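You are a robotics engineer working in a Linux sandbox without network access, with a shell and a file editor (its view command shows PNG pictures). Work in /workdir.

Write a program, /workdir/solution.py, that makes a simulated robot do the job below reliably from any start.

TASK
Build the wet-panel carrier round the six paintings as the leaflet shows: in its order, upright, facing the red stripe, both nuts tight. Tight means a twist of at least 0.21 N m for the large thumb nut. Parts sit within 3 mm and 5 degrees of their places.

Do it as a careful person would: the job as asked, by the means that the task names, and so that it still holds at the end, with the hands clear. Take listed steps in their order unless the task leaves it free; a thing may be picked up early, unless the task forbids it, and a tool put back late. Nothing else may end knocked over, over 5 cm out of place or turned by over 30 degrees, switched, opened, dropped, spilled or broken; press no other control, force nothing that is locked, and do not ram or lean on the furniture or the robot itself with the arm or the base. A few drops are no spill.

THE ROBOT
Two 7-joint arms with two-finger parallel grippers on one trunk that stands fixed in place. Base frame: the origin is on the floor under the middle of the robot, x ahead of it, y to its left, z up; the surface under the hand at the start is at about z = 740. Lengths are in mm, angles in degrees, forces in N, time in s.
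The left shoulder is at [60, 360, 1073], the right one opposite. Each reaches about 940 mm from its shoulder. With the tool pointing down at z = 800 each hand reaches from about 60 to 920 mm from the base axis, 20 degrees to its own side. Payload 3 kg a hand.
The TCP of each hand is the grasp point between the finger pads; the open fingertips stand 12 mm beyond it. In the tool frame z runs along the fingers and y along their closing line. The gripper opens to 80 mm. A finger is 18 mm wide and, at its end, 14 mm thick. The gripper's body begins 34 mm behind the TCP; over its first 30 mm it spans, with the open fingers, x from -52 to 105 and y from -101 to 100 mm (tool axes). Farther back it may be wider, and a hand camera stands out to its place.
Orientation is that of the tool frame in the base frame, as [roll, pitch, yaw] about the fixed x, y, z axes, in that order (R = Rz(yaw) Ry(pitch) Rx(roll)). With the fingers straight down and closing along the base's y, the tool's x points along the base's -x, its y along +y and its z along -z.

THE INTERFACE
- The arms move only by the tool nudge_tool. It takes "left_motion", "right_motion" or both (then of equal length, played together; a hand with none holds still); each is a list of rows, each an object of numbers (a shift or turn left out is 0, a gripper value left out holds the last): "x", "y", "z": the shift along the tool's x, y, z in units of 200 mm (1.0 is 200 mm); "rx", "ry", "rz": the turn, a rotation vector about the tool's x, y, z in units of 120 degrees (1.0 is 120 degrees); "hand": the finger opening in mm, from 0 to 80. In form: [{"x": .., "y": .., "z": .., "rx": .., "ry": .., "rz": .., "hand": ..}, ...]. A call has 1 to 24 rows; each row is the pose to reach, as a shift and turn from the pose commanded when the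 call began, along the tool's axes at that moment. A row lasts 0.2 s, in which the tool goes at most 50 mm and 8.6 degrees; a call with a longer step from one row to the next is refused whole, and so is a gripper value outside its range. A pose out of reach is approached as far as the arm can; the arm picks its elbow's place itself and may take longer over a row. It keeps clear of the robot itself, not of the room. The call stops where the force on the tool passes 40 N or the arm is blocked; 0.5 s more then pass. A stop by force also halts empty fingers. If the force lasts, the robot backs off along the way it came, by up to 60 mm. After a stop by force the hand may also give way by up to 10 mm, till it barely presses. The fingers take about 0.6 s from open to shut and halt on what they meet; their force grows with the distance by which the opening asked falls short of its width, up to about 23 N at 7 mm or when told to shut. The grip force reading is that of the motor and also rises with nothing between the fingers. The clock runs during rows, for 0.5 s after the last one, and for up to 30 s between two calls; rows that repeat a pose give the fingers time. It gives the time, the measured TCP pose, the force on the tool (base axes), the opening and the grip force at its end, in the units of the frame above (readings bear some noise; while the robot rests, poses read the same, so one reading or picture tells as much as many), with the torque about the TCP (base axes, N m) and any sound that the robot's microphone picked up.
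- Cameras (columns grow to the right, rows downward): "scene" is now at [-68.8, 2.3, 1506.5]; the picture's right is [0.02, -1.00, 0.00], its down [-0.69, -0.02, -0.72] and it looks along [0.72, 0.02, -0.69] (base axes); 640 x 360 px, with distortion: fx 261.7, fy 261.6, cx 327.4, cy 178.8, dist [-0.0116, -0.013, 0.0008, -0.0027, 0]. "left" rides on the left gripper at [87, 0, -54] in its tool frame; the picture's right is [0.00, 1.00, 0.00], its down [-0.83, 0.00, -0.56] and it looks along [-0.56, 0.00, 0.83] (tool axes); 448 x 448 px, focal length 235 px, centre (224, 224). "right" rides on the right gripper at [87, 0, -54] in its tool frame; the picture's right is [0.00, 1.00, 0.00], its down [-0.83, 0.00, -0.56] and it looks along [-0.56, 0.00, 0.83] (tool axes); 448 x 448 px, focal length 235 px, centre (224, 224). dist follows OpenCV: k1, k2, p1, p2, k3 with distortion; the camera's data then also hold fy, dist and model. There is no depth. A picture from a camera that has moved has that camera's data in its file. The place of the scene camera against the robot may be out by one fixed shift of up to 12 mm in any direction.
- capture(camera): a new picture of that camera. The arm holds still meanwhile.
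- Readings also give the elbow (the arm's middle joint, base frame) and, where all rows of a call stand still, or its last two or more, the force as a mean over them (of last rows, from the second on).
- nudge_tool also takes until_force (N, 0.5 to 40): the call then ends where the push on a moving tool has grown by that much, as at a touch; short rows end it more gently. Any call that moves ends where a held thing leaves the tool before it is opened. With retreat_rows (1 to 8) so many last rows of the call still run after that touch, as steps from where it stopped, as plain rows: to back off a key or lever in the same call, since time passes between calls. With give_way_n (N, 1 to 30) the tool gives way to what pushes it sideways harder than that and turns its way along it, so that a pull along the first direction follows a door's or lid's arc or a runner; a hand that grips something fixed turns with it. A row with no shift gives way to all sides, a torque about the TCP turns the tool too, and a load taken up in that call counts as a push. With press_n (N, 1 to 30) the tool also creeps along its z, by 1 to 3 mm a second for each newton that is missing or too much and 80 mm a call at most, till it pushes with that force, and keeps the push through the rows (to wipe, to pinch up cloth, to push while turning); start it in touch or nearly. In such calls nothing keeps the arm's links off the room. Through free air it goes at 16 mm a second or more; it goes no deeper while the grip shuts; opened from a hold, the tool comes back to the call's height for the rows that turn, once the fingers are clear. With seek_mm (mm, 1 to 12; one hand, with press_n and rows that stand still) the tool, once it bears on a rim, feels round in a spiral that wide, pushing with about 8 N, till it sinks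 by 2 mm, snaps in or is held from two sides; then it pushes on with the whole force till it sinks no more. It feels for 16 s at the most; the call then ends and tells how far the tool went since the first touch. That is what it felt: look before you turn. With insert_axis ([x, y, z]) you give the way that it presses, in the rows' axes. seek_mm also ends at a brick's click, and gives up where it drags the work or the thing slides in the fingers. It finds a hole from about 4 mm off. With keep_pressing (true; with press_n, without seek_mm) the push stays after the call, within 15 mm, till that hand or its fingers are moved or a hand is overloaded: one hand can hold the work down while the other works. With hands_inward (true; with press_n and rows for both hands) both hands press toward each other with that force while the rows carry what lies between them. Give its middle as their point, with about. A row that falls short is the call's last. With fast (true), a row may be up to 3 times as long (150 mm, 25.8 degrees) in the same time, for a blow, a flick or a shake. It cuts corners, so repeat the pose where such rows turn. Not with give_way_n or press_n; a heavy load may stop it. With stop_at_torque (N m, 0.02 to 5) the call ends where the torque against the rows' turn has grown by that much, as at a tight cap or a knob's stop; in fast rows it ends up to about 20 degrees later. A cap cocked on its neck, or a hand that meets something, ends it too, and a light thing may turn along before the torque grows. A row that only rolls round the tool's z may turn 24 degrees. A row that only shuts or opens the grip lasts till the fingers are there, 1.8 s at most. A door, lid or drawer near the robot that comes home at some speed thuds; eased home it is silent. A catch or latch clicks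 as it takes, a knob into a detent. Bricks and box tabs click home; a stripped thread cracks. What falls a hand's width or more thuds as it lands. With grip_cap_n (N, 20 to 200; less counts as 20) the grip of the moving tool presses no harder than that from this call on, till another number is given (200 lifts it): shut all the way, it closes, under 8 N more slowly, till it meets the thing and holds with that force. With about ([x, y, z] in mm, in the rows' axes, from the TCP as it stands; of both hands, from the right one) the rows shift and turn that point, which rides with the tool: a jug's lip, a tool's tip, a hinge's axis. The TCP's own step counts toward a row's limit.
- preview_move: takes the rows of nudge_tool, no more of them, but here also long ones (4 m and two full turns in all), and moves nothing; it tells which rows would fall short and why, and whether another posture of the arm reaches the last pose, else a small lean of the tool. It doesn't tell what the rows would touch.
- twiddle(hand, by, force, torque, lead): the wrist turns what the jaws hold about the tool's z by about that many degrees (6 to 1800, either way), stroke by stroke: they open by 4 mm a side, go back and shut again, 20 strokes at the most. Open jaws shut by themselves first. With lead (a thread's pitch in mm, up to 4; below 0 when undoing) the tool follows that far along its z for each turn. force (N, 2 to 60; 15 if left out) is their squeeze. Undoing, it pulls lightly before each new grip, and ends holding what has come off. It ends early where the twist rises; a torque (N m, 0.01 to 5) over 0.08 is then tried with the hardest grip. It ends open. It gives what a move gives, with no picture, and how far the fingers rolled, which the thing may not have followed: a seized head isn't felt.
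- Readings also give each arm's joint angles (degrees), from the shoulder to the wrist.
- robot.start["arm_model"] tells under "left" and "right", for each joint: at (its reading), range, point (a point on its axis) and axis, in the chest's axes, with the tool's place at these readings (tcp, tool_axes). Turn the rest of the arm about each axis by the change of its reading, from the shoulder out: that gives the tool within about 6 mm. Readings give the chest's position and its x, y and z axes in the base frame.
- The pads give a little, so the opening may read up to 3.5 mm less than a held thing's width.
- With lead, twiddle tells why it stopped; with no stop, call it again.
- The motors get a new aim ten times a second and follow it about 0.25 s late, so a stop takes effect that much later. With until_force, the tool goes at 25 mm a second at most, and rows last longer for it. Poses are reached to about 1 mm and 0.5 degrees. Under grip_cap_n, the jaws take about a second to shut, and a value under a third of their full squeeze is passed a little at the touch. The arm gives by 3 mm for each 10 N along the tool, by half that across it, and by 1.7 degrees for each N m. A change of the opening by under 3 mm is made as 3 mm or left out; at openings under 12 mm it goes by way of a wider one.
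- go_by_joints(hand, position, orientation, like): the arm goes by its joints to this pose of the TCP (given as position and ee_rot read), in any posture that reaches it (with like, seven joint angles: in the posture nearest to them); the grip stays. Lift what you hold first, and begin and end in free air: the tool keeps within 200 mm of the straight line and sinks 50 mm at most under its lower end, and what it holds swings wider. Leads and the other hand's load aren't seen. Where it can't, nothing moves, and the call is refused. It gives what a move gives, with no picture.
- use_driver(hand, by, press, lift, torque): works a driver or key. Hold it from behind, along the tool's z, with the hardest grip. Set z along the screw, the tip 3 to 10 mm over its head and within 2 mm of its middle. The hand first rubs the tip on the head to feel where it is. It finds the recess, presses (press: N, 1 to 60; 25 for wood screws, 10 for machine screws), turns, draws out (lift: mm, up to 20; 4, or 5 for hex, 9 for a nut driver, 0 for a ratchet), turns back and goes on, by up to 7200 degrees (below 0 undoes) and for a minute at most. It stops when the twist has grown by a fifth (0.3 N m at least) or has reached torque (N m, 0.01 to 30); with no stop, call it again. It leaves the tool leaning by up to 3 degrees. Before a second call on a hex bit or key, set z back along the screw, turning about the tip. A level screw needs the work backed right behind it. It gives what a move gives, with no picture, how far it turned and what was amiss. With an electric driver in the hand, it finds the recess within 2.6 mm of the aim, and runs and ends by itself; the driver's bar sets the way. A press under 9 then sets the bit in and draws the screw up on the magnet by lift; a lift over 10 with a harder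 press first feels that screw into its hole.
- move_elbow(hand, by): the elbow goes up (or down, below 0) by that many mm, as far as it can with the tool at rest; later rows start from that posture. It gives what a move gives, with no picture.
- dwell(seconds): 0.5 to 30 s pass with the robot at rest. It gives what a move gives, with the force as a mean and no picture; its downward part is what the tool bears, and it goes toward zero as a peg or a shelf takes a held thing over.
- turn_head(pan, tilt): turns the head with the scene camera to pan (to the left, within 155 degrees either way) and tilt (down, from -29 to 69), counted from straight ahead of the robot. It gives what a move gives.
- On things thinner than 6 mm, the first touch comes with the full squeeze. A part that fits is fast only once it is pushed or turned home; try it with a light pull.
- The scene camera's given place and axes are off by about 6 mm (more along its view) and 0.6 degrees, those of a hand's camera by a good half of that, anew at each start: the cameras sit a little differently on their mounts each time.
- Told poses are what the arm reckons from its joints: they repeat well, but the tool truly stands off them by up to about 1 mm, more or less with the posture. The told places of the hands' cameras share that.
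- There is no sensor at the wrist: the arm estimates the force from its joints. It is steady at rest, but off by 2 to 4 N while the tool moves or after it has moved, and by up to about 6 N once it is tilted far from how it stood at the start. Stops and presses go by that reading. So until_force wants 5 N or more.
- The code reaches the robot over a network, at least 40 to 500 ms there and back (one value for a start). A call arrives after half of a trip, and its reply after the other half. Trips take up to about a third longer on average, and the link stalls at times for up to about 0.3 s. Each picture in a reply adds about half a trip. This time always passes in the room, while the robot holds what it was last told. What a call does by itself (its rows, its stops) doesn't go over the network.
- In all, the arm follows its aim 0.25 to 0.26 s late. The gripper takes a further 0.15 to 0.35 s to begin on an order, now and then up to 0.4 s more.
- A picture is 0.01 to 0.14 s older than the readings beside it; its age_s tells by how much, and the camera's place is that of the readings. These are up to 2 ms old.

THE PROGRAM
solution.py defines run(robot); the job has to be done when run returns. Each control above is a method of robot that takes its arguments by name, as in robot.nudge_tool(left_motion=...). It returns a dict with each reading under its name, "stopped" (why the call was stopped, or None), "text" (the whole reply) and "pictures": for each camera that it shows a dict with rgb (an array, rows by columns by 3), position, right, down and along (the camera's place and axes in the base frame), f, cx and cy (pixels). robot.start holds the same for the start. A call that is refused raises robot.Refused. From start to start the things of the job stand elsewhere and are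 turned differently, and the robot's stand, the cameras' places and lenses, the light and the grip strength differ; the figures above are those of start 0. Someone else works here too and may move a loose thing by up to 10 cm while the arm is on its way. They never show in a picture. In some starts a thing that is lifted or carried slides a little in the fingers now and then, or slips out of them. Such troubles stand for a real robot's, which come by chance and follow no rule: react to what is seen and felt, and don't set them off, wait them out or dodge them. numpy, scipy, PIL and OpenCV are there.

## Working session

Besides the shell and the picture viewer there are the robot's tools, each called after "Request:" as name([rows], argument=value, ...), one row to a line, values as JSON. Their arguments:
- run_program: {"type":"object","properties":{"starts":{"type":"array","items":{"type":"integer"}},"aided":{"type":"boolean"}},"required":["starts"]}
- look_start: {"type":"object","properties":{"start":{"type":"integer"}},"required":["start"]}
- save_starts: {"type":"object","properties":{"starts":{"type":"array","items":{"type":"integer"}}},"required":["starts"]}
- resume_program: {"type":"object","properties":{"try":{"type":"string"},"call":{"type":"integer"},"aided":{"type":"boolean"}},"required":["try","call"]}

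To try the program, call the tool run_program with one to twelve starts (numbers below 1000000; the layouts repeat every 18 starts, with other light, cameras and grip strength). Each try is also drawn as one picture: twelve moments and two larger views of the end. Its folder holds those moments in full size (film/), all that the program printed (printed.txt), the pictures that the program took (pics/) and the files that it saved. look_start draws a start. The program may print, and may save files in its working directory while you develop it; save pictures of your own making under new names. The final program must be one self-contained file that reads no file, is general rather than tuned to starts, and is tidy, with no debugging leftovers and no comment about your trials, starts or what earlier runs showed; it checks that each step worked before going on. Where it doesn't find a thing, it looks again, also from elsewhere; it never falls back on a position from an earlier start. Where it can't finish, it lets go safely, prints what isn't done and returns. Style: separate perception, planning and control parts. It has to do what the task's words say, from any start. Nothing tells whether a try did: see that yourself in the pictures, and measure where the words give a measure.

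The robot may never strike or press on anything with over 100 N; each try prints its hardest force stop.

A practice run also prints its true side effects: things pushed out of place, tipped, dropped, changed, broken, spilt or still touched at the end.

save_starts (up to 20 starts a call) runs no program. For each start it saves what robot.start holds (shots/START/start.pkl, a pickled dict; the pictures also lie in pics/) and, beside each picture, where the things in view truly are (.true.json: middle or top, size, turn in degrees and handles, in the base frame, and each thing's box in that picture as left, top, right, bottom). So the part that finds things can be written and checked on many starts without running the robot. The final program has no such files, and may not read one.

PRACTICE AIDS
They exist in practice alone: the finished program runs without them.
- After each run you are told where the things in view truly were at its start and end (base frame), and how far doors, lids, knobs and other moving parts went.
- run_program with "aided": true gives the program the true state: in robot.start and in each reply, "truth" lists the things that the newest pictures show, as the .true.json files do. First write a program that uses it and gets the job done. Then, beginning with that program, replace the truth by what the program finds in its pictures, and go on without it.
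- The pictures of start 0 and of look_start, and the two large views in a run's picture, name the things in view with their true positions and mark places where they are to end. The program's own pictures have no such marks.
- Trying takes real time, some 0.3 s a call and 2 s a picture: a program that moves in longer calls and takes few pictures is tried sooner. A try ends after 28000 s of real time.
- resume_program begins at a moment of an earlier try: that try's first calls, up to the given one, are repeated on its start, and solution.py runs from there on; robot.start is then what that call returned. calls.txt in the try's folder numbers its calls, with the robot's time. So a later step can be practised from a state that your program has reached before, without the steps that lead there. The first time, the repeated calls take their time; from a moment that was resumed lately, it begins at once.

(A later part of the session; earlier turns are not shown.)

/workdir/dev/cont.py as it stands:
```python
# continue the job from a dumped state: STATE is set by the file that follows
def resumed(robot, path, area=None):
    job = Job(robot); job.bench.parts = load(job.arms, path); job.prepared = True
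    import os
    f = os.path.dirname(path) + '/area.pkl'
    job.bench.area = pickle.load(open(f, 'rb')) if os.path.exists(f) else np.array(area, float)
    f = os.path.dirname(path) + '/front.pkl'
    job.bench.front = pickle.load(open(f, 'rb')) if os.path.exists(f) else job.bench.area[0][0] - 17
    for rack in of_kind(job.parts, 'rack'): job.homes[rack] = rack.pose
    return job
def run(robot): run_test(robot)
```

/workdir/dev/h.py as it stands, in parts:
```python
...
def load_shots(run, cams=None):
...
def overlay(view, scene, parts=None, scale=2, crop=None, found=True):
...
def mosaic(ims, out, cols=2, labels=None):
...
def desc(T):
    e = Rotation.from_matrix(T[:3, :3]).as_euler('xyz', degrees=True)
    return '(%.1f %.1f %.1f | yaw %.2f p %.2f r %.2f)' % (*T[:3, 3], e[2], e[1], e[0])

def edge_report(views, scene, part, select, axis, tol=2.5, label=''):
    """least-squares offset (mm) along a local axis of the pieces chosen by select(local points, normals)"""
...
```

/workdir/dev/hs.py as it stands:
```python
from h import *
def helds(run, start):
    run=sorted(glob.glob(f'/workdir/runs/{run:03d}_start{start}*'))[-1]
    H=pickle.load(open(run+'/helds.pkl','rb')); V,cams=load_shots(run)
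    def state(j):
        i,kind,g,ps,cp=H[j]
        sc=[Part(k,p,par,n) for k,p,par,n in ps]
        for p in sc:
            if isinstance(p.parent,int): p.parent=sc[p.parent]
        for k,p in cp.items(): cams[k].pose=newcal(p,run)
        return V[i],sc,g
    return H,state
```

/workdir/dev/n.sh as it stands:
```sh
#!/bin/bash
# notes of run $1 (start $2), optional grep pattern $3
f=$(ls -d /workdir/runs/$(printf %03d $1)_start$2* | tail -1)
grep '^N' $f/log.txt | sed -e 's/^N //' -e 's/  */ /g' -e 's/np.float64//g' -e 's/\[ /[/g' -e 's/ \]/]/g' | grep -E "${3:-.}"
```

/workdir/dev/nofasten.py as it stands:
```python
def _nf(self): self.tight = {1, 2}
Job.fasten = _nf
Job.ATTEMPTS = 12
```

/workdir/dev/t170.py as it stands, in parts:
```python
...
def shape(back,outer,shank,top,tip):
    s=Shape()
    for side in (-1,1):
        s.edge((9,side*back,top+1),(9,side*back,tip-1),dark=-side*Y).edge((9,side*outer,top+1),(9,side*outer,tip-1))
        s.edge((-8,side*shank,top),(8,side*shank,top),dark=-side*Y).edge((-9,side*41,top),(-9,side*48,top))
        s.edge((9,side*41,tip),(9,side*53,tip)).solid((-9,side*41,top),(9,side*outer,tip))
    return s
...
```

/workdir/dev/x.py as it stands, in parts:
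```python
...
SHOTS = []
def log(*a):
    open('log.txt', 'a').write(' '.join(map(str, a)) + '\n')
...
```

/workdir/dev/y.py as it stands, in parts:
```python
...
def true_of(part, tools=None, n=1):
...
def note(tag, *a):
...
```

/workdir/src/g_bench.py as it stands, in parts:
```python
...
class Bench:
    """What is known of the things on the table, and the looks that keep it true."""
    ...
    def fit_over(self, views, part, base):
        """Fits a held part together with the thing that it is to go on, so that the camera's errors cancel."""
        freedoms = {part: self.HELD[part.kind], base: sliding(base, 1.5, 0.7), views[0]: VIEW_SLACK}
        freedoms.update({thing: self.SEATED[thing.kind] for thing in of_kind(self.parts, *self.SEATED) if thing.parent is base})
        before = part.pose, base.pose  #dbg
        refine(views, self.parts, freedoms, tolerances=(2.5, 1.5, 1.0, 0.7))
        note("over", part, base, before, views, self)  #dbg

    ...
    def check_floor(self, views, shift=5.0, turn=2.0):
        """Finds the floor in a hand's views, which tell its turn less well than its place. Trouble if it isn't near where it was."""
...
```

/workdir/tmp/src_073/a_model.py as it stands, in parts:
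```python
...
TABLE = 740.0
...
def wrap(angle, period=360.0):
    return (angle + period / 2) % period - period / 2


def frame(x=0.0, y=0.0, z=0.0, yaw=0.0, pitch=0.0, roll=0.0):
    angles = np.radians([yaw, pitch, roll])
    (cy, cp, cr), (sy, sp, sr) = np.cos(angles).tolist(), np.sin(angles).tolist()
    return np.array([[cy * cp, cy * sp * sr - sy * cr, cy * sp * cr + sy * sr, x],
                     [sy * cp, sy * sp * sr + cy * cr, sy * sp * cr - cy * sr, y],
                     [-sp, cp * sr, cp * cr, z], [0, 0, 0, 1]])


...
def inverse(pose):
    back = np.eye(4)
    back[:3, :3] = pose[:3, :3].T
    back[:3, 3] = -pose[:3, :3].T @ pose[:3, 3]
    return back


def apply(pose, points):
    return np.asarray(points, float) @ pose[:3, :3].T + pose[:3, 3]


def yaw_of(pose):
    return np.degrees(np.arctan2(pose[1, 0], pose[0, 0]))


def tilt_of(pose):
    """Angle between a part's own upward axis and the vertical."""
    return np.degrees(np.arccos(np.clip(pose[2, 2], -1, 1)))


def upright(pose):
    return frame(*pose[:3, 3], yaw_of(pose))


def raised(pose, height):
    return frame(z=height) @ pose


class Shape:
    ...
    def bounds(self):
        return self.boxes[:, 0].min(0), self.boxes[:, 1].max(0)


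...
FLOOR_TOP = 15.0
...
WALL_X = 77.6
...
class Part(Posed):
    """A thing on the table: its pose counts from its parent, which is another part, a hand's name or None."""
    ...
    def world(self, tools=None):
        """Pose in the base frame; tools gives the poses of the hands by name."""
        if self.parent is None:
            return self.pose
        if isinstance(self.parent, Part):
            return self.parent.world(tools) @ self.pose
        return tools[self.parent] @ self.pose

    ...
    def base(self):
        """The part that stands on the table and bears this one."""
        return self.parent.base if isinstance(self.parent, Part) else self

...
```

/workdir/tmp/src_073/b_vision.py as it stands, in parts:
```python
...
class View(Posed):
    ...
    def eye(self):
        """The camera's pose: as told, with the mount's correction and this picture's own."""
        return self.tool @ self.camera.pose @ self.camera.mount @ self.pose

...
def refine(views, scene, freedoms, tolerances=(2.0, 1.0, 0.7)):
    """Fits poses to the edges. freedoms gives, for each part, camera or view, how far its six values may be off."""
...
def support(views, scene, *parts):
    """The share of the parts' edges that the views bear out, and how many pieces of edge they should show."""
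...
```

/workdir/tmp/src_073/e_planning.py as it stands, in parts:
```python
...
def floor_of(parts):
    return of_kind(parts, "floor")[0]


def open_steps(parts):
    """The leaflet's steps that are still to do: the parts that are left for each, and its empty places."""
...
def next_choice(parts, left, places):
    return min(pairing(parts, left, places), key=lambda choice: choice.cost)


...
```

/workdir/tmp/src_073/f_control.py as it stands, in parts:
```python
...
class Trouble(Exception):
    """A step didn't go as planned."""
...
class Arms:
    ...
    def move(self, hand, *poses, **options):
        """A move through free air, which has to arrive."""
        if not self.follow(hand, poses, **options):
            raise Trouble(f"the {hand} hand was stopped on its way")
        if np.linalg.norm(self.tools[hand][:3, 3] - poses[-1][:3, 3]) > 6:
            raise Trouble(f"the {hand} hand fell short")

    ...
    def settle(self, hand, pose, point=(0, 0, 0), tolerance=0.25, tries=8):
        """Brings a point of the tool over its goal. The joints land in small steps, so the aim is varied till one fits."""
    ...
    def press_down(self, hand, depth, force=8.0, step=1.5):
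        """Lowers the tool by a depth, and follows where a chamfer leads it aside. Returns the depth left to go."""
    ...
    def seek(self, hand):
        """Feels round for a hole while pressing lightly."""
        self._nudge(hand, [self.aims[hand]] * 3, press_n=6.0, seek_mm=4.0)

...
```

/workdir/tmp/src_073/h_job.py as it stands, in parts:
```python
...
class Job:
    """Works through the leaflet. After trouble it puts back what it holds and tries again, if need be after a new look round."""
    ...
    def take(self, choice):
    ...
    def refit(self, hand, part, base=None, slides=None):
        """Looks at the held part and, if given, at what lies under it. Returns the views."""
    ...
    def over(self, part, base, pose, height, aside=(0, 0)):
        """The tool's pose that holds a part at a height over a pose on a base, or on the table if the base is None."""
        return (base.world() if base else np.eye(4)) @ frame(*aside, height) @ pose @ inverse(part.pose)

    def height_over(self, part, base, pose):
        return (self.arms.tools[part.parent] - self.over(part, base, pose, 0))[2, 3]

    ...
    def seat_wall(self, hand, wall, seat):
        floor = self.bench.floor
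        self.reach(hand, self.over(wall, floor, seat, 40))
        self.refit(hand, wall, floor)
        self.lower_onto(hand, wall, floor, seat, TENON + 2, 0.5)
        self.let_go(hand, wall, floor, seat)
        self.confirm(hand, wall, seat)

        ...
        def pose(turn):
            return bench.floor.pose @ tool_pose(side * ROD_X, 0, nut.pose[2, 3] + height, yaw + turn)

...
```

View /workdir/tmp/m1.png

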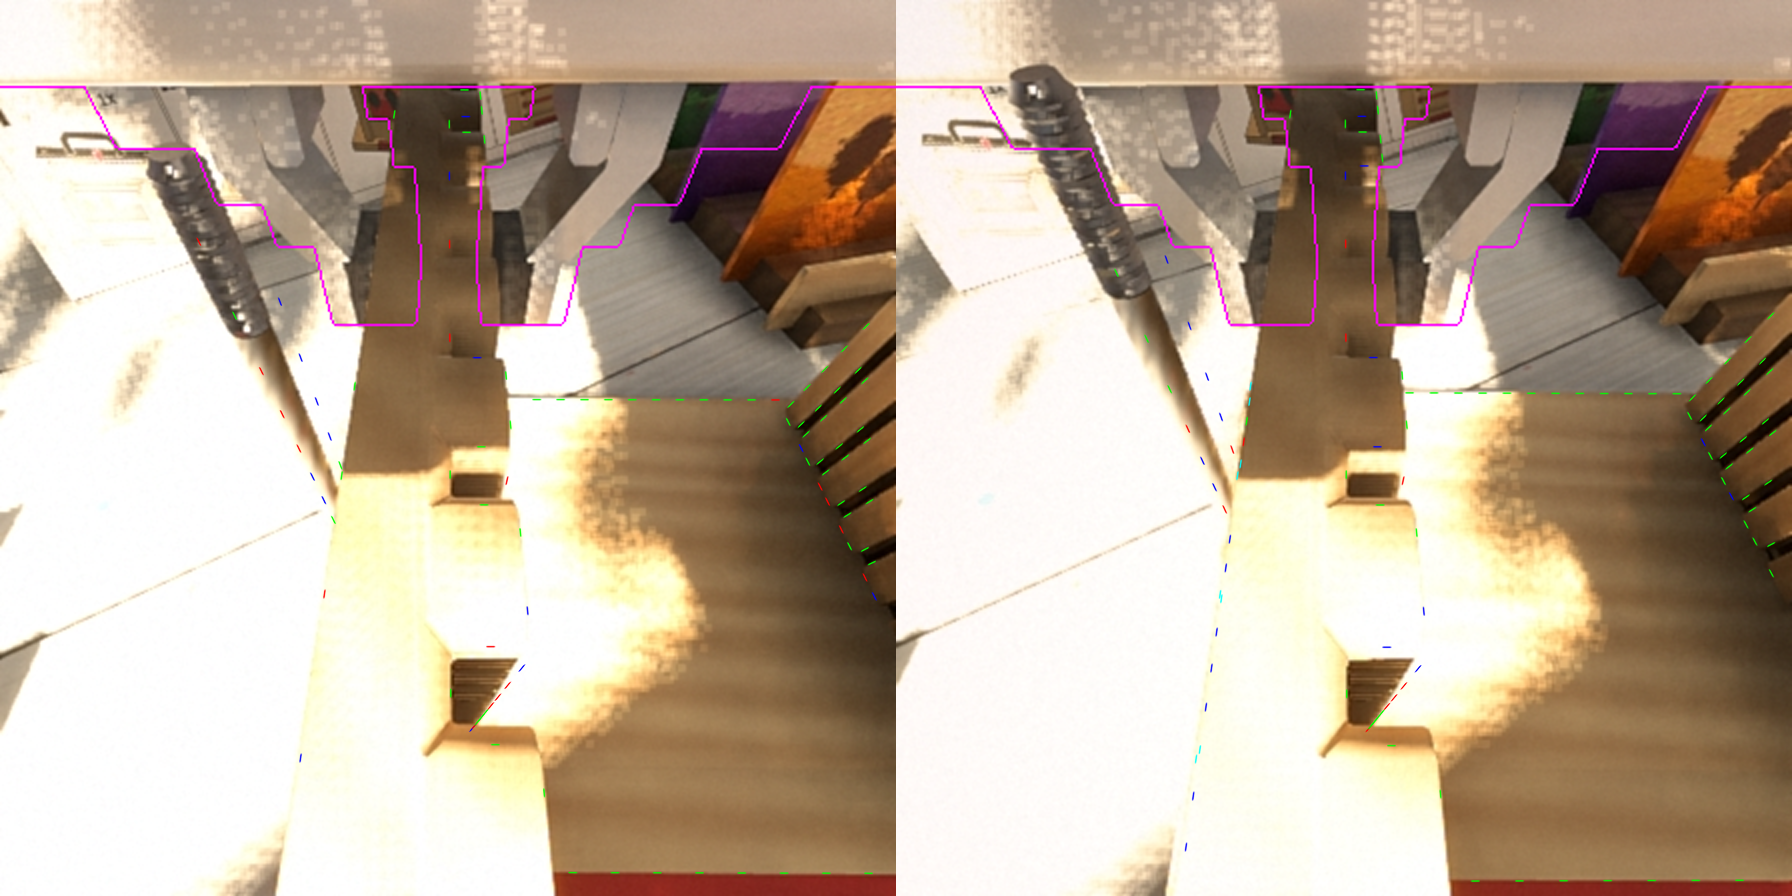

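```bash
cd /workdir; cat > dev/e74.py <<'E'
def lower_onto(self, hand, part, base, pose, height, tolerance):
    arms, foot = self.arms, (0, 0, part.shape.bounds[0][2])
    for k in range(3):
        arms.move(hand, self.over(part, base, pose, height + 3), step=10.0)
        self.refit(hand, part, base)
        arms.settle(hand, self.over(part, base, pose, height), apply(part.pose, foot), tolerance, 5)
        arms.press_down(hand, self.height_over(part, base, pose) + 0.5, 7.0, 2.0)
        before = arms.tools[hand]
        log('N left', self.height_over(part, base, pose))
        if self.height_over(part, base, pose) > 2.5:
            arms.seek(hand)
            log('N seek', (inverse(base.pose) @ arms.tools[hand] - inverse(base.pose) @ before)[:3, 3], arms.reply['text'][:400])
            log('N left', self.height_over(part, base, pose))
        self.refit(hand, part, base)
        left = part.world(arms.tools)[2, 3] - (base.world() @ pose if base else pose)[2, 3]
        note("lowered", part, left, tilt_of(part.world(arms.tools)))
        log('N floor', true_of(base), [(t['centre'], t['yaw']) for t in SHOTS[-1][2]['truth'] if 'floor' in t['name']])
        if left < 2.5 and tilt_of(part.world(arms.tools)) < 2.5:
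            return
        arms.move(hand, raised(arms.aims[hand], height + 6 - left), step=5.0)
    raise Trouble('no')
Job.lower_onto = lower_onto
def test(robot):
    job = resumed(robot, '/workdir/runs/073_start227/c257.pkl')
    left, places = next(open_steps(job.parts))
    choice = next_choice(job.parts, left, places)
    job.take(choice); job.seat_wall(choice.hand, choice.part, choice.seat)
E
dev/mk.sh dev/y.py dev/nofasten.py dev/cont.py dev/e74.py; cat dev/mk.sh; ls runs/073_start227 | head -30
```

```text
#!/bin/bash
cd /workdir; cat src/[a-z]_*.py dev/x.py "$@" > solution.py; python -m py_compile solution.py
area.pkl
c110.pkl
c139.pkl
c257.pkl
c428.pkl
c563.pkl
c746.pkl
c874.pkl
calls.txt
film
film.png
front.pkl
helds.pkl
log.txt
pics
printed.txt
shots.pkl
solution.py
```

Request:
resume_program(try="073_start227", call=257, aided=true)

```text
start 227: the program ran to its end; ended at 405 s after 28 calls; force stops 0; side effects: none; picture: runs/074_start227/film.png
truly, at the start (base frame, mm): carrier floor middle [709.0, 200.0, 816.0], turned -117.0 degrees; grooved end wall middle [747.0, 634.0, 805.0], turned -86.0 degrees; plywood guard middle [552.0, 476.0, 763.0], turned -86.0 degrees; grooved end wall middle [672.0, -232.0, 805.0], turned 78.0 degrees; plywood guard middle [665.0, -66.0, 763.0], turned -105.0 degrees; landscape painting middle [761.0, -92.0, 795.0], turned -105.0 degrees; landscape painting middle [592.0, 479.0, 795.0], turned -86.0 degrees; landscape painting middle [819.0, -108.0, 795.0], turned -105.0 degrees; landscape painting middle [712.0, 488.0, 795.0], turned -86.0 degrees; landscape painting middle [703.0, -77.0, 795.0], turned -105.0 degrees; landscape painting middle [652.0, 483.0, 795.0], turned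 -86.0 degrees; clamping bar middle [527.0, 147.0, 746.0], turned -97.0 degrees; carrying handle middle [435.0, 486.0, 767.0], turned -99.0 degrees; large thumb nut middle [451.0, -9.0, 747.0], turned -138.0 degrees; large thumb nut middle [454.0, 165.0, 747.0], turned -14.0 degrees; mortised block middle [672.0, -232.0, 748.0], turned -102.0 degrees
truly, at the end (base frame, mm): carrier floor middle [607.0, 150.0, 816.0], turned -119.0 degrees; grooved end wall middle [645.0, 218.0, 804.0], turned -119.0 degrees; plywood guard middle [552.0, 476.0, 763.0], turned -86.0 degrees; grooved end wall middle [570.0, 82.0, 804.0], turned 61.0 degrees; plywood guard middle [665.0, -66.0, 763.0], turned -105.0 degrees; landscape painting middle [761.0, -92.0, 795.0], turned -105.0 degrees; landscape painting middle [592.0, 479.0, 795.0], turned -86.0 degrees; landscape painting middle [819.0, -108.0, 795.0], turned -105.0 degrees; landscape painting middle [712.0, 488.0, 795.0], turned -86.0 degrees; landscape painting middle [703.0, -77.0, 795.0], turned -105.0 degrees; landscape painting middle [652.0, 483.0, 795.0], turned -86.0 degrees; clamping bar middle [487.0, 316.0, 746.0], turned -90.0 degrees; carrying handle middle [435.0, 486.0, 767.0], turned -99.0 degrees; large thumb nut middle [451.0, -9.0, 747.0], turned -138.0 degrees; large thumb nut middle [454.0, 165.0, 747.0], turned -14.0 degrees; slotted drying block middle [632.0, 482.0, 750.0], turned -86.0 degrees
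```

```bash
cd /workdir; dev/n.sh 74 227 | cut -c1-420; tail -12 runs/074_start227/calls.txt | cut -c1-200
```

```text
sight wall base [-0.1 -0.7 0.2] own [-0. -0.4 0. 0. 0. -0.1] [0.68 54.95] T d[1.7 -0.4 -0.5] yaw -0.2 tilt 0
hold wall k 0 [0.61 0.61] [-0.1 -0.1 0.2] T d[0.8 -0.6 0.1] yaw -0.1 tilt 0
hold wall k 0 [0.71 0.71] [-0.3 -0.1 0.2] T d[0.7 -0.6 -0.1] yaw -0.2 tilt 0
over wall [-0.3 0.1 0.6 0. 0.3 -0.2] 0.71 base [-0.1 0. -0.1] T d[0.8 -0.5 0.6] yaw -0.2 tilt 0
hold wall k 0 [0.65 0.65] [-0.4 -0. 0.2] T d[0.5 -0.4 -0.2] yaw -0.2 tilt 0
floor [2.1 1.7 0.2] 0.65 T d[1.9 5. -0.5] yaw -0.2 tilt 0
over wall [-0.4 0.1 -0.4 0.1 0.1 -0.2] 0.67 base [0.3 -0.1 -0.] T d[0.5 -0.2 -0.6] yaw -0.2 tilt 0
left 9.509376358709119
seek [-5.65 -0.93 -9.1] t: 399.2
left 0.40937635870909617
hold wall k 0 [0.64 0.64] [-0.5 0. -0.1] T d[-0.4 -0.4 0.7] yaw -0.2 tilt 0
over wall [-0.4 0.1 -0.3 0.2 0. -0.2] 0.65 base [0.2 -0.1 0.1] T d[-0.2 -0.3 0.3] yaw -0.2 tilt 0
lowered wall 0.2 0.3
floor T d[2.7 5.2 -0.5] yaw -0.5 tilt 0 [([607.0, 150.0, 816.0], -119.0)]
floor [-2.2 -1. -0.4] 0.58 T d[2.5 2.7 -0.5] yaw -0.1 tilt 0
seat wall [(0.29, [0.8, 0.0]), (0.61, [0.4, -2.1]), (0.29, [20.8, -2.3])]
confirm wall 1.1 T d[3. 2.8 -0.5] yaw -0.1 tilt 0
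274 383.4 s capture
275 384.9 s nudge_tool
276 386.3 s nudge_tool
277 387.1 s nudge_tool
278 388.5 s nudge_tool
279 399.2 s nudge_tool
280 400.3 s dwell
281 400.4 s capture
282 402.1 s nudge_tool
283 403.7 s nudge_tool
284 404.8 s dwell
285 404.9 s capture
```

```bash
cd /workdir/dev; cat > t131.py <<'E'
from hs import *
H,state=helds(74,227)
v,sc,g=state(3); w=[p for p in sc if p.held][0]; fl=floor_of(sc)
print(desc(w.world(v.tools)),desc(fl.pose))
seat=frame(-WALL_X,0,FLOOR_TOP)
true=upright(w.world(v.tools))@inverse(seat); true[2,3]=TABLE; print('by wall',desc(true))
ims=[]
for j in (1,2):
    v,sc,g=state(j); fl=floor_of(sc); print(j,desc(fl.pose))
    far=[p for p in sc if p.parent is fl][0]; print(desc(far.pose))
    for P in (true,state(j+1)[1][0].pose):
        fl.pose=P; print(desc(P),support([v],sc,fl),support([v],sc,far))
        im=overlay(v,sc,[fl,far],4)
        if j==2: ims+= [im[500:1500,1300:],im[200:1200,200:692]]
mosaic(ims,'../tmp/m1.png',4)
E
OMP_NUM_THREADS=1 python t131.py
```

```text
(644.7 217.6 755.2 | yaw -118.80 p -0.02 r 0.34) (604.9 144.8 740.0 | yaw -118.77 p 0.00 r 0.00)
by wall (607.3 149.6 740.0 | yaw -118.80 p 0.00 r 0.00)
1 (604.6 147.4 740.0 | yaw -118.83 p 0.00 r 0.00)
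(75.9 0.6 15.0 | yaw -179.81 p 0.64 r 0.06)
(607.3 149.6 740.0 | yaw -118.80 p 0.00 r 0.00) (np.float64(0.33255452687396825), np.float64(29.0)) (np.float64(0.1754019903416217), np.float64(72.6308411550055))
(604.6 147.7 740.0 | yaw -118.94 p 0.00 r 0.00) (np.float64(0.7076580763337794), np.float64(27.0)) (np.float64(0.9101853291421604), np.float64(65.6708728259444))
2 (604.6 147.7 740.0 | yaw -118.94 p 0.00 r 0.00)
(75.7 0.5 15.0 | yaw -179.79 p 0.56 r 0.05)
(607.3 149.6 740.0 | yaw -118.80 p 0.00 r 0.00) (np.float64(0.4140815612243983), np.float64(46.0)) (np.float64(0.15088483945384448), np.float64(38.89542355745026))
(604.9 144.8 740.0 | yaw -118.77 p 0.00 r 0.00) (np.float64(0.5723166205619309), np.float64(30.0)) (np.float64(0.6527297380776215), np.float64(31.90795092434708))
```

View /workdir/tmp/m1.png

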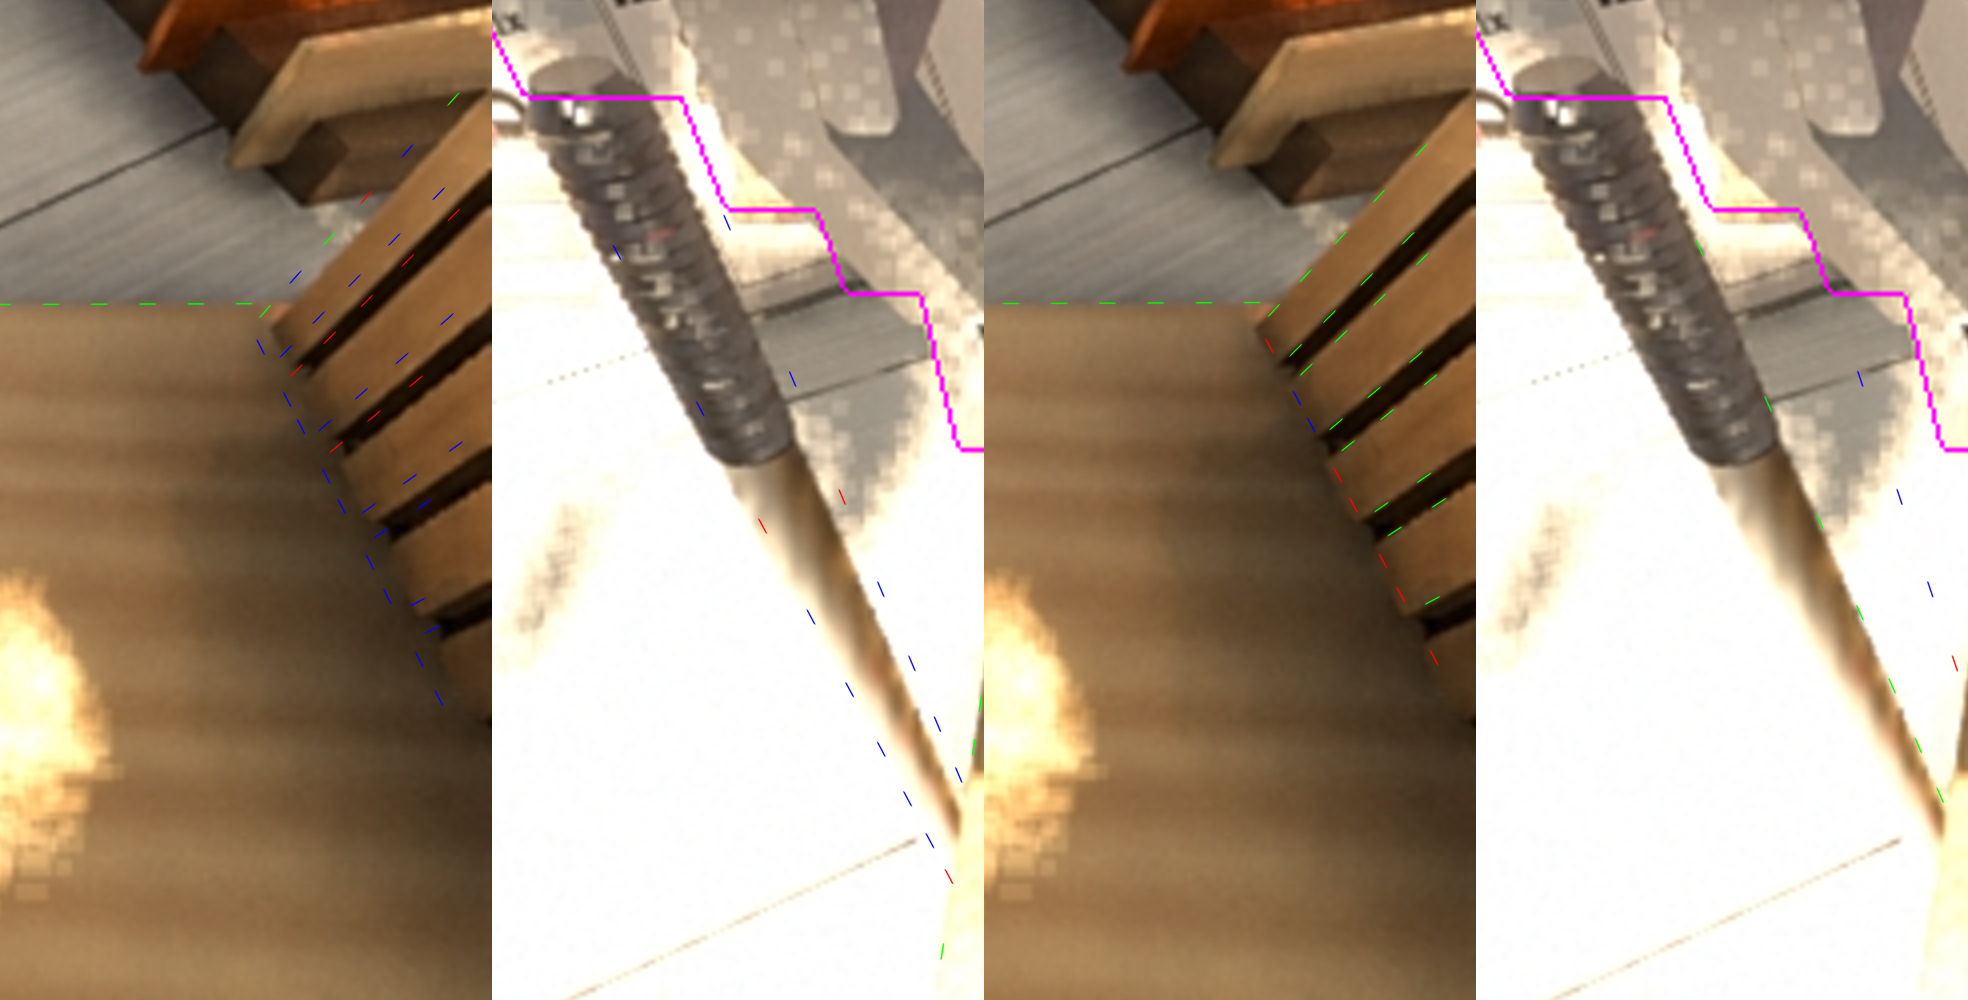

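```bash
cd /workdir; for r in 71 72 73; do ls -d runs/0${r}_start227 2>/dev/null && grep -A2 '^N survey' runs/0${r}_start227/log.txt | grep -o 'array.*' | head -3; done; grep -n "def place_camera" -A32 src/c_finding.py; grep -n "VIEW_SLACK" src/*.py; grep -n "def first_scene" -A50 src/c_finding.py
```

```text
runs/071_start227
array([-2.66,  2.24, -2.24, -0.21,  0.44, -0.12]), array([-3.57, -2.44,  3.58,  0.02,  0.15, -0.08])]
array([-44., -32.,   0., 146.,  -0.,  67., -44.])} [329.4, -620.0, 1100.0] [179.8, -0.2, 180.0] F [-0.9, 0.2, 0.6] M [0.02, -0.11, -0.07] gap 79.9 q [-42 -32  -2 145  -1  67 -43] t 96.2 
array([-1.7 ,  2.19, -1.47, -0.24,  0.33, -0.1 ]), array([-2.51, -2.34,  3.42, -0.  ,  0.04, -0.1 ])]
runs/072_start227
array([-2.71,  1.89, -2.07, -0.24,  0.44, -0.13]), array([-3.3 , -2.7 ,  3.73, -0.01,  0.11, -0.05])]
array([-2.71,  1.89, -2.07, -0.24,  0.44, -0.13]), array([-3.3 , -2.7 ,  3.73, -0.01,  0.11, -0.05])]
array([-2.71,  1.89, -2.07, -0.24,  0.44, -0.13]), array([-3.3 , -2.7 ,  3.73, -0.01,  0.11, -0.05])]
runs/073_start227
array([-1.52, -1.38, -3.71, -0.23, -0.11, -0.3 ]), array([-0.41, -2.05,  4.71,  0.08,  0.03, -0.06])]
array([-1.52, -1.38, -3.71, -0.23, -0.11, -0.3 ]), array([-0.41, -2.05,  4.71,  0.08,  0.03, -0.06])]
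array([-1.52, -1.38, -3.71, -0.23, -0.11, -0.3 ]), array([-0.41, -2.05,  4.71,  0.08,  0.03, -0.06])]
140:def place_camera(camera, views):
141-    """Finds where a camera sits on its hand from the wide open fingers. That leaves it free only to swing about them."""
142-    own, tips = [copy.copy(view) for view in views if view.camera is camera], Part("fingertips", np.eye(4), camera.name)
143-    for view in own:
144-        view.free = np.ones_like(view.free)
145-    camera.pose, camera.slack = np.eye(4), MOUNT_SLACK
146-    for span, step in ((12, 1.0), (2, 0.4)):
147-        search(own, [tips], tips, (span, span, span, 0, 0, 0), [step] * 6)
148-    refine(own, [tips], {tips: (2, 2, 2, 0.05, 0.05, 0.05)})
149-    if support(own, [tips], tips)[0] > FOUND:
150-        camera.pose, camera.slack = inverse(tips.pose), (0, 0, 0, *MOUNT_SLACK[3:])
151-
152-
153-def calibrate(views, scene, tolerances):
154-    """Fits the cameras' mounts together with the things that stand on the table."""
155-    freedoms = {part: sliding(part, 4, 3) for part in scene if part.parent is None}
156-    freedoms.update({view.camera: view.camera.slack for view in views})
157-    refine(views, scene, freedoms, tolerances=tolerances)
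158-
159-
160-def find_floor(views, area):
161-    """Finds the floor with cameras that aren't calibrated yet, and calibrates them on it."""
162-    floor, cameras, answers = Part("floor", frame(z=TABLE)), {view.camera for view in views}, []
163-    for camera in cameras:
164-        place_camera(camera, views)
165-    placed = {camera: camera.pose for camera in cameras}
166-    for floor.pose in Overhead(views, area, []).likely_poses([floor], 3, range(0, 180, 4)):
167-        for camera in cameras:
168-            camera.pose = placed[camera]
169-        calibrate(views, [floor], (7, 5, 4, 3, 2, 1))
170-        answers.append((group_support(views, [floor], [floor]), floor.pose, {camera: camera.pose for camera in cameras}))
171-    DEBUG.append(("floor", [a[:2] for a in answers]))  #dbg
172-    share, floor.pose, mounts = max(answers, key=lambda answer: answer[0])
src/c_finding.py:122:VIEW_SLACK = (0.5, 0.5, 0.5, 0.06, 0.06, 0.06)
src/g_bench.py:178:        freedoms = {part: self.HELD[part.kind], base: sliding(base, 1.5, 0.7), views[0]: VIEW_SLACK}
306:def first_scene(views):
307-    """All the things of the job as the views show them, and the names of those that they leave in doubt."""
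308-    floor, share = find_floor(views, WORK_AREA)
309-    parts, doubts = [floor], [] if share >= FOUND else ["floor"]
310-    for kind in THINGS:
311-        group = new_group(kind)
312-        share = locate(group, views, parts, Overhead(views, WORK_AREA, parts))
313-        if share < FOUND:
314-            doubts.append(kind)
315-            continue
316-        parts += group
317-        if kind != "nut":
318-            calibrate(views, parts, (2, 1))
319-    if not doubts and not read_details(views, parts):
320-        doubts.append("colours")
321-    leaflet, middle = new_group("leaflet"), floor.pose[:2, 3]
322-    if locate(leaflet, views, parts, Overhead(views, (middle + (100, -450), middle + (560, 450)), parts, 1000)) > 0.45:
323-        parts += leaflet
324-    return parts, doubts
325-
326-
327-def table_area(views, parts):
328-    """The corners of a rectangle that is all table, and the x of the table's front edge if that shows.
329-
330-    The rectangle is that round the parts, widened toward the table's edges.
331-    """
332-    corners = np.concatenate([apply(part.world(), box_corners(np.array(part.shape.bounds)))[:, :2]
333-                              for part in parts if part.kind != "leaflet"])
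334-    inner = np.array([corners.min(0), corners.max(0)])
335-    area, front = inner.copy(), None
336-    for side, axis in ((0, 0), (0, 1), (1, 1)):
337-        outward, strip = 2 * side - 1, inner.copy()
338-        strip[:, axis] = np.sort(inner[side, axis] + outward * np.array([-15, 285]))
339-        lines = Overhead(views, strip, parts).level(0)[..., 0] * (2 * axis - 1)
340-        places = strip[0, axis] + Overhead.CELL * np.flatnonzero(np.percentile(lines, 35, axis=1 - axis) > 0.15)
341-        if len(places):
342-            edge = places[outward * places < (outward * places).min() + 8].mean()
343-            area[side, axis] = outward * max(outward * edge - 17, outward * inner[side, axis])
344-            front = edge if axis == 0 else front
345-    return area, front
346-
347-
348-def bases_of(parts):
349-    return [part for part in parts if part.parent is None and part.kind != "leaflet"]
350-
351-
352-def group_of(parts, base):
353-    return [base] + [part for part in parts if part.base is base and part is not base]
354-
355-
356-def refind(views, parts, base):
```

```bash
cd /workdir/dev; cat > t132.py <<'E'
from hs import *
H,state=helds(73,227)
v,sc,g=state(0)
V,cams=load_shots('/workdir/runs/073_start227')
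own=[x for x in V[:12] if x.camera.name=='left']
for k,p in H[0][4].items(): cams[k].pose=p
print(desc(cams['left'].pose),own[0].focal,own[0].centre,[x.focal for x in V[:12] if x.camera.name=='right'][0])
ims=[]
for x in own[:3]:
    x.free=np.ones_like(x.free)
    tips=Part('fingertips',np.eye(4),'left')
    im=overlay(x,[tips],[tips],4)
    ims.append(np.hstack([im[300:800,250:700],im[300:800,1100:1550]]))
mosaic(ims,'../tmp/m1.png',2)
for x in own:
    x.free=np.ones_like(x.free)
    tips=Part('fingertips',np.eye(4),'left')
    refine([x],[tips],{tips:(2,2,2,.05,.05,.05)}); print(tips.pose[:3,3],support([x],[tips],tips),x.gaps)
E
OMP_NUM_THREADS=1 python t132.py
```

```text
(-1.5 -1.4 -3.7 | yaw -0.30 p -0.11 r -0.23) [234.8 234.8] [223.5 223.5] [234.8 234.8]
[-0.09  0.17 -0.05] (np.float64(0.7389730941025486), np.float64(18.0)) {'left': 79.9, 'right': 79.9}
[0.02 0.08 0.01] (np.float64(0.8264582816532543), np.float64(18.0)) {'left': 79.9, 'right': 79.9}
[ 0.    0.18 -0.02] (np.float64(0.9121743366277725), np.float64(18.0)) {'left': 79.9, 'right': 79.9}
[-0.01  0.15  0.03] (np.float64(0.9070051087990054), np.float64(18.0)) {'left': 79.9, 'right': 79.9}
[ 0.03  0.2  -0.01] (np.float64(0.8740503412485737), np.float64(18.0)) {'left': 79.9, 'right': 79.9}
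[0.21 0.17 0.  ] (np.float64(0.8989613710722685), np.float64(18.0)) {'left': 79.9, 'right': 79.9}
```

View /workdir/tmp/m1.png

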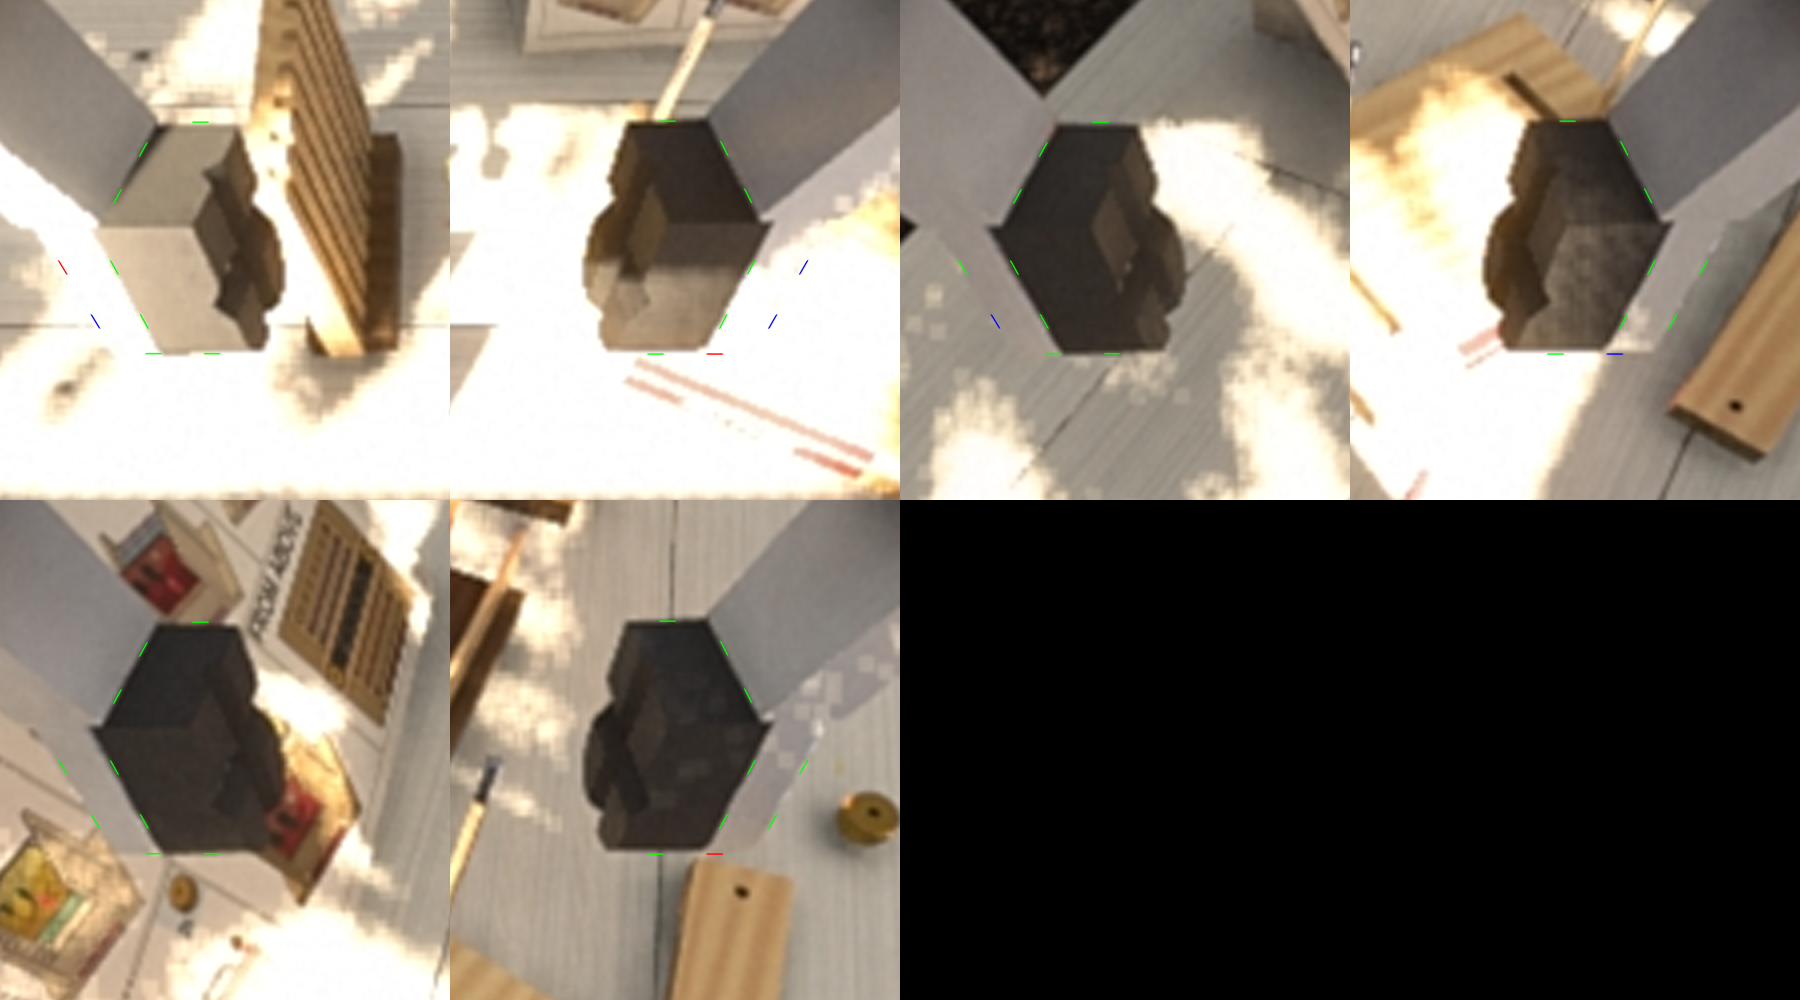

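```bash
cd /workdir/dev; cat > t133.py <<'E'
from hs import *
H,state=helds(73,227)
true=frame(607.3,149.6,740,-118.8)
ims=[]
for j in (9,10):
    v,sc,g=state(j); fl=floor_of(sc); far=[p for p in sc if p.parent is fl][0]; far.pose=frame(WALL_X,0,FLOOR_TOP,180)
    print(j,'tool',desc(inverse(true)@v.tools['left']),'eye',(inverse(true)@v.eye)[:3,3])
    fl.pose=true
    edge_report([v],sc,fl,lambda P:(P[:,0]<-95)&(P[:,0]>-107)&(P[:,2]>16),(1,0,0),5,'rod')
    edge_report([v],sc,fl,lambda P:(P[:,1]>82),(0,1,0),3,'back')
    edge_report([v],sc,fl,lambda P:(abs(P[:,1]+74)<.1),(0,1,0),3,'stripe')
    edge_report([v],sc,fl,lambda P:(P[:,0]<-115),(1,0,0),3,'side')
    edge_report([v],sc,far,lambda P:(P[:,2]>1),(0,1,0),2.5,'far y')
    edge_report([v],sc,far,lambda P:(P[:,2]<1),(1,0,0),2.5,'far foot')
    ims.append(overlay(v,sc,[fl,far],2))
mosaic(ims,'../tmp/m1.png',2)
E
OMP_NUM_THREADS=1 python t133.py
```

```text
9 tool (-78.1 36.0 143.9 | yaw -90.16 p -0.04 r 179.95) eye [-76.26 -49.17 201.14]
rod                    n=  8 median -1.22  iqr 2.33
back                   n= 11 median -0.92  iqr 0.33
stripe                 n=  9 median -1.54  iqr 0.03
side none
far y                  n= 48 median 1.46  iqr 0.23
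far foot               n=  8 median -1.63  iqr 0.15
10 tool (-76.2 33.7 118.2 | yaw -90.13 p -0.94 r -179.77) eye [-74.56 -50.57 176.73]
rod                    n= 13 median -1.45  iqr 2.89
back                   n= 11 median -0.63  iqr 0.14
stripe                 n=  8 median -1.56  iqr 0.15
side none
far y                  n= 26 median 1.46  iqr 0.16
far foot               n=  8 median -1.93  iqr 0.14
```

View /workdir/tmp/m1.png

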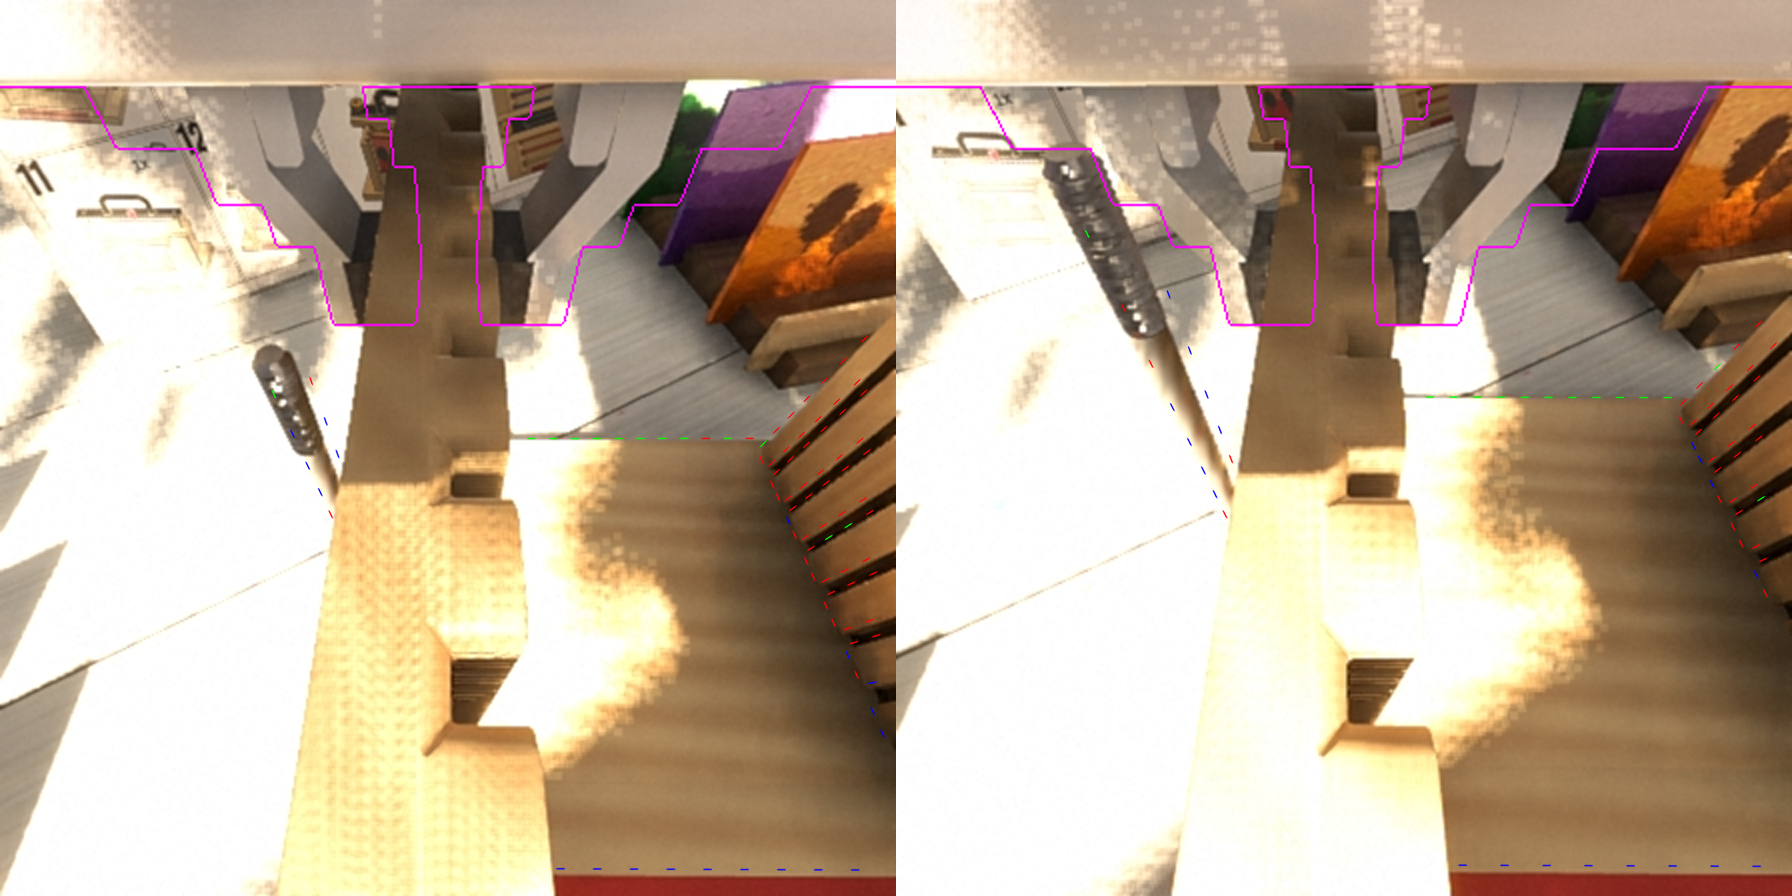

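```bash
cd /workdir/dev; cat > t134.py <<'E'
from hs import *
class A: pass
res=[]
for run in sorted(glob.glob('/workdir/runs/07[23]_start*')):
    r,s=int(run.split('/')[-1][:3]),int(run.split('start')[1])
    try: H,state=helds(r,s)
    except Exception as e: continue
    # second wall: looks with another wall on the floor
    js=[]
    for j,h in enumerate(H):
        if h[1]=='wall':
            v,sc,g=state(j); fl=floor_of(sc); w=[p for p in sc if p.held][0]
            loc=inverse(fl.pose)@w.world(v.tools)
            if any(p.parent is fl for p in sc) and abs(abs(loc[0,3])-WALL_X)<9 and abs(loc[1,3])<9: js.append((j,loc[2,3]))
    if not js or js[-1][1]>17.5: print(r,s,'none'); continue
    v,sc,g=state(js[-1][0]); fl=floor_of(sc); w=[p for p in sc if p.held][0]; W=w.world(v.tools)
    side=np.sign((inverse(fl.pose)@W)[0,3]); spot=apply(W,(0,0,-4))
    out=[]
    for without in (0,1):
        pose=None
        for j,_ in js[:2]:
            v,sc,g=state(j); fl=floor_of(sc); w=[p for p in sc if p.held][0]
            far=[p for p in sc if p.parent is fl][0]; far.pose=frame(-side*WALL_X,0,FLOOR_TOP,0 if side>0 else 180)
            if without: sc.remove(far)
            if pose is not None: fl.pose=pose
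            b=Bench(A()); b.parts=sc; v.pose=np.eye(4)
            try: b.check_floor([v])
            except Trouble: print('lost')
            b.fit_over([v],w,fl); pose=fl.pose
        d=apply(inverse(pose),spot)-(side*WALL_X,0,0)
        out+=[d[0]*side,d[1],wrap(yaw_of(W)-yaw_of(pose),180),support([v],sc,fl)[0]]
    res.append(out); print(r,s,len(js),np.round(out,2),flush=True)
res=np.array(res); print(np.sqrt((res**2).mean(0)),res.mean(0))
E
OMP_NUM_THREADS=1 python t134.py
```

```text
72 227 3 [ 0.79 -0.84  0.37  0.74  0.94 -0.62  0.16  0.6 ]
72 232 3 [ 0.53 -0.25  0.1   0.77  0.48 -0.26 -0.03  0.72]
72 233 3 [-0.66 -1.1   0.11  0.85 -4.91 -0.34 -0.42  0.62]
72 234 3 [ 0.66  0.07  0.18  0.84  0.61 -0.06  0.23  0.7 ]
72 235 3 [0.08 0.11 0.02 0.93 0.07 0.08 0.04 0.76]
72 236 3 [-0.24 -0.28 -0.01  0.67 -0.2  -0.41 -0.12  0.58]
72 237 3 [0.79 0.25 0.12 0.83 0.59 0.79 0.02 0.74]
72 238 3 [-0.26 -1.1   0.03  0.71 -0.3  -1.   -0.06  0.62]
72 239 7 [-3.39 -0.21  0.95  0.63 -2.   -2.57 -0.61  0.52]
72 240 3 [0.45 0.38 0.24 0.69 0.22 0.67 0.2  0.61]
72 241 3 [ 0.78  0.09  0.1   0.87  0.77  0.13 -0.    0.82]
72 242 3 [ 1.04 -0.39 -0.16  0.83  0.67  0.17 -0.2   0.67]
73 227 none
73 232 3 [-0.12 -0.04 -0.19  0.78 -0.19  0.09 -0.36  0.72]
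73 236 3 [-0.26 -1.46 -0.09  0.61 -0.32 -1.46 -0.06  0.52]
73 237 3 [ 0.19  0.71 -0.04  0.71  0.17  0.61 -0.16  0.64]
73 239 5 [ 1.31  1.26 -0.35  0.57 -0.2   3.14  0.65  0.56]
73 243 3 [ 1.34 -0.17 -0.15  0.61 -0.85  0.24 -0.01  0.54]
73 244 3 [ 0.46 -0.18 -0.19  0.77  0.24 -0.43 -0.11  0.59]
73 245 3 [-0.37  0.88  0.13  0.85 -0.37  0.89  0.17  0.77]
73 246 3 [ 1.03 -0.82 -0.36  0.85  1.02 -0.82 -0.46  0.72]
73 247 none
73 248 3 [-0.45 -0.56  0.08  0.73 -0.51 -0.37  0.17  0.7 ]
73 249 3 [-0.16 -0.11  0.07  0.77 -0.29  0.28  0.01  0.64]
[0.98 0.67 0.27 0.76 1.24 1.04 0.27 0.66] [ 0.16 -0.17  0.04  0.76 -0.2  -0.06 -0.04  0.65]
```

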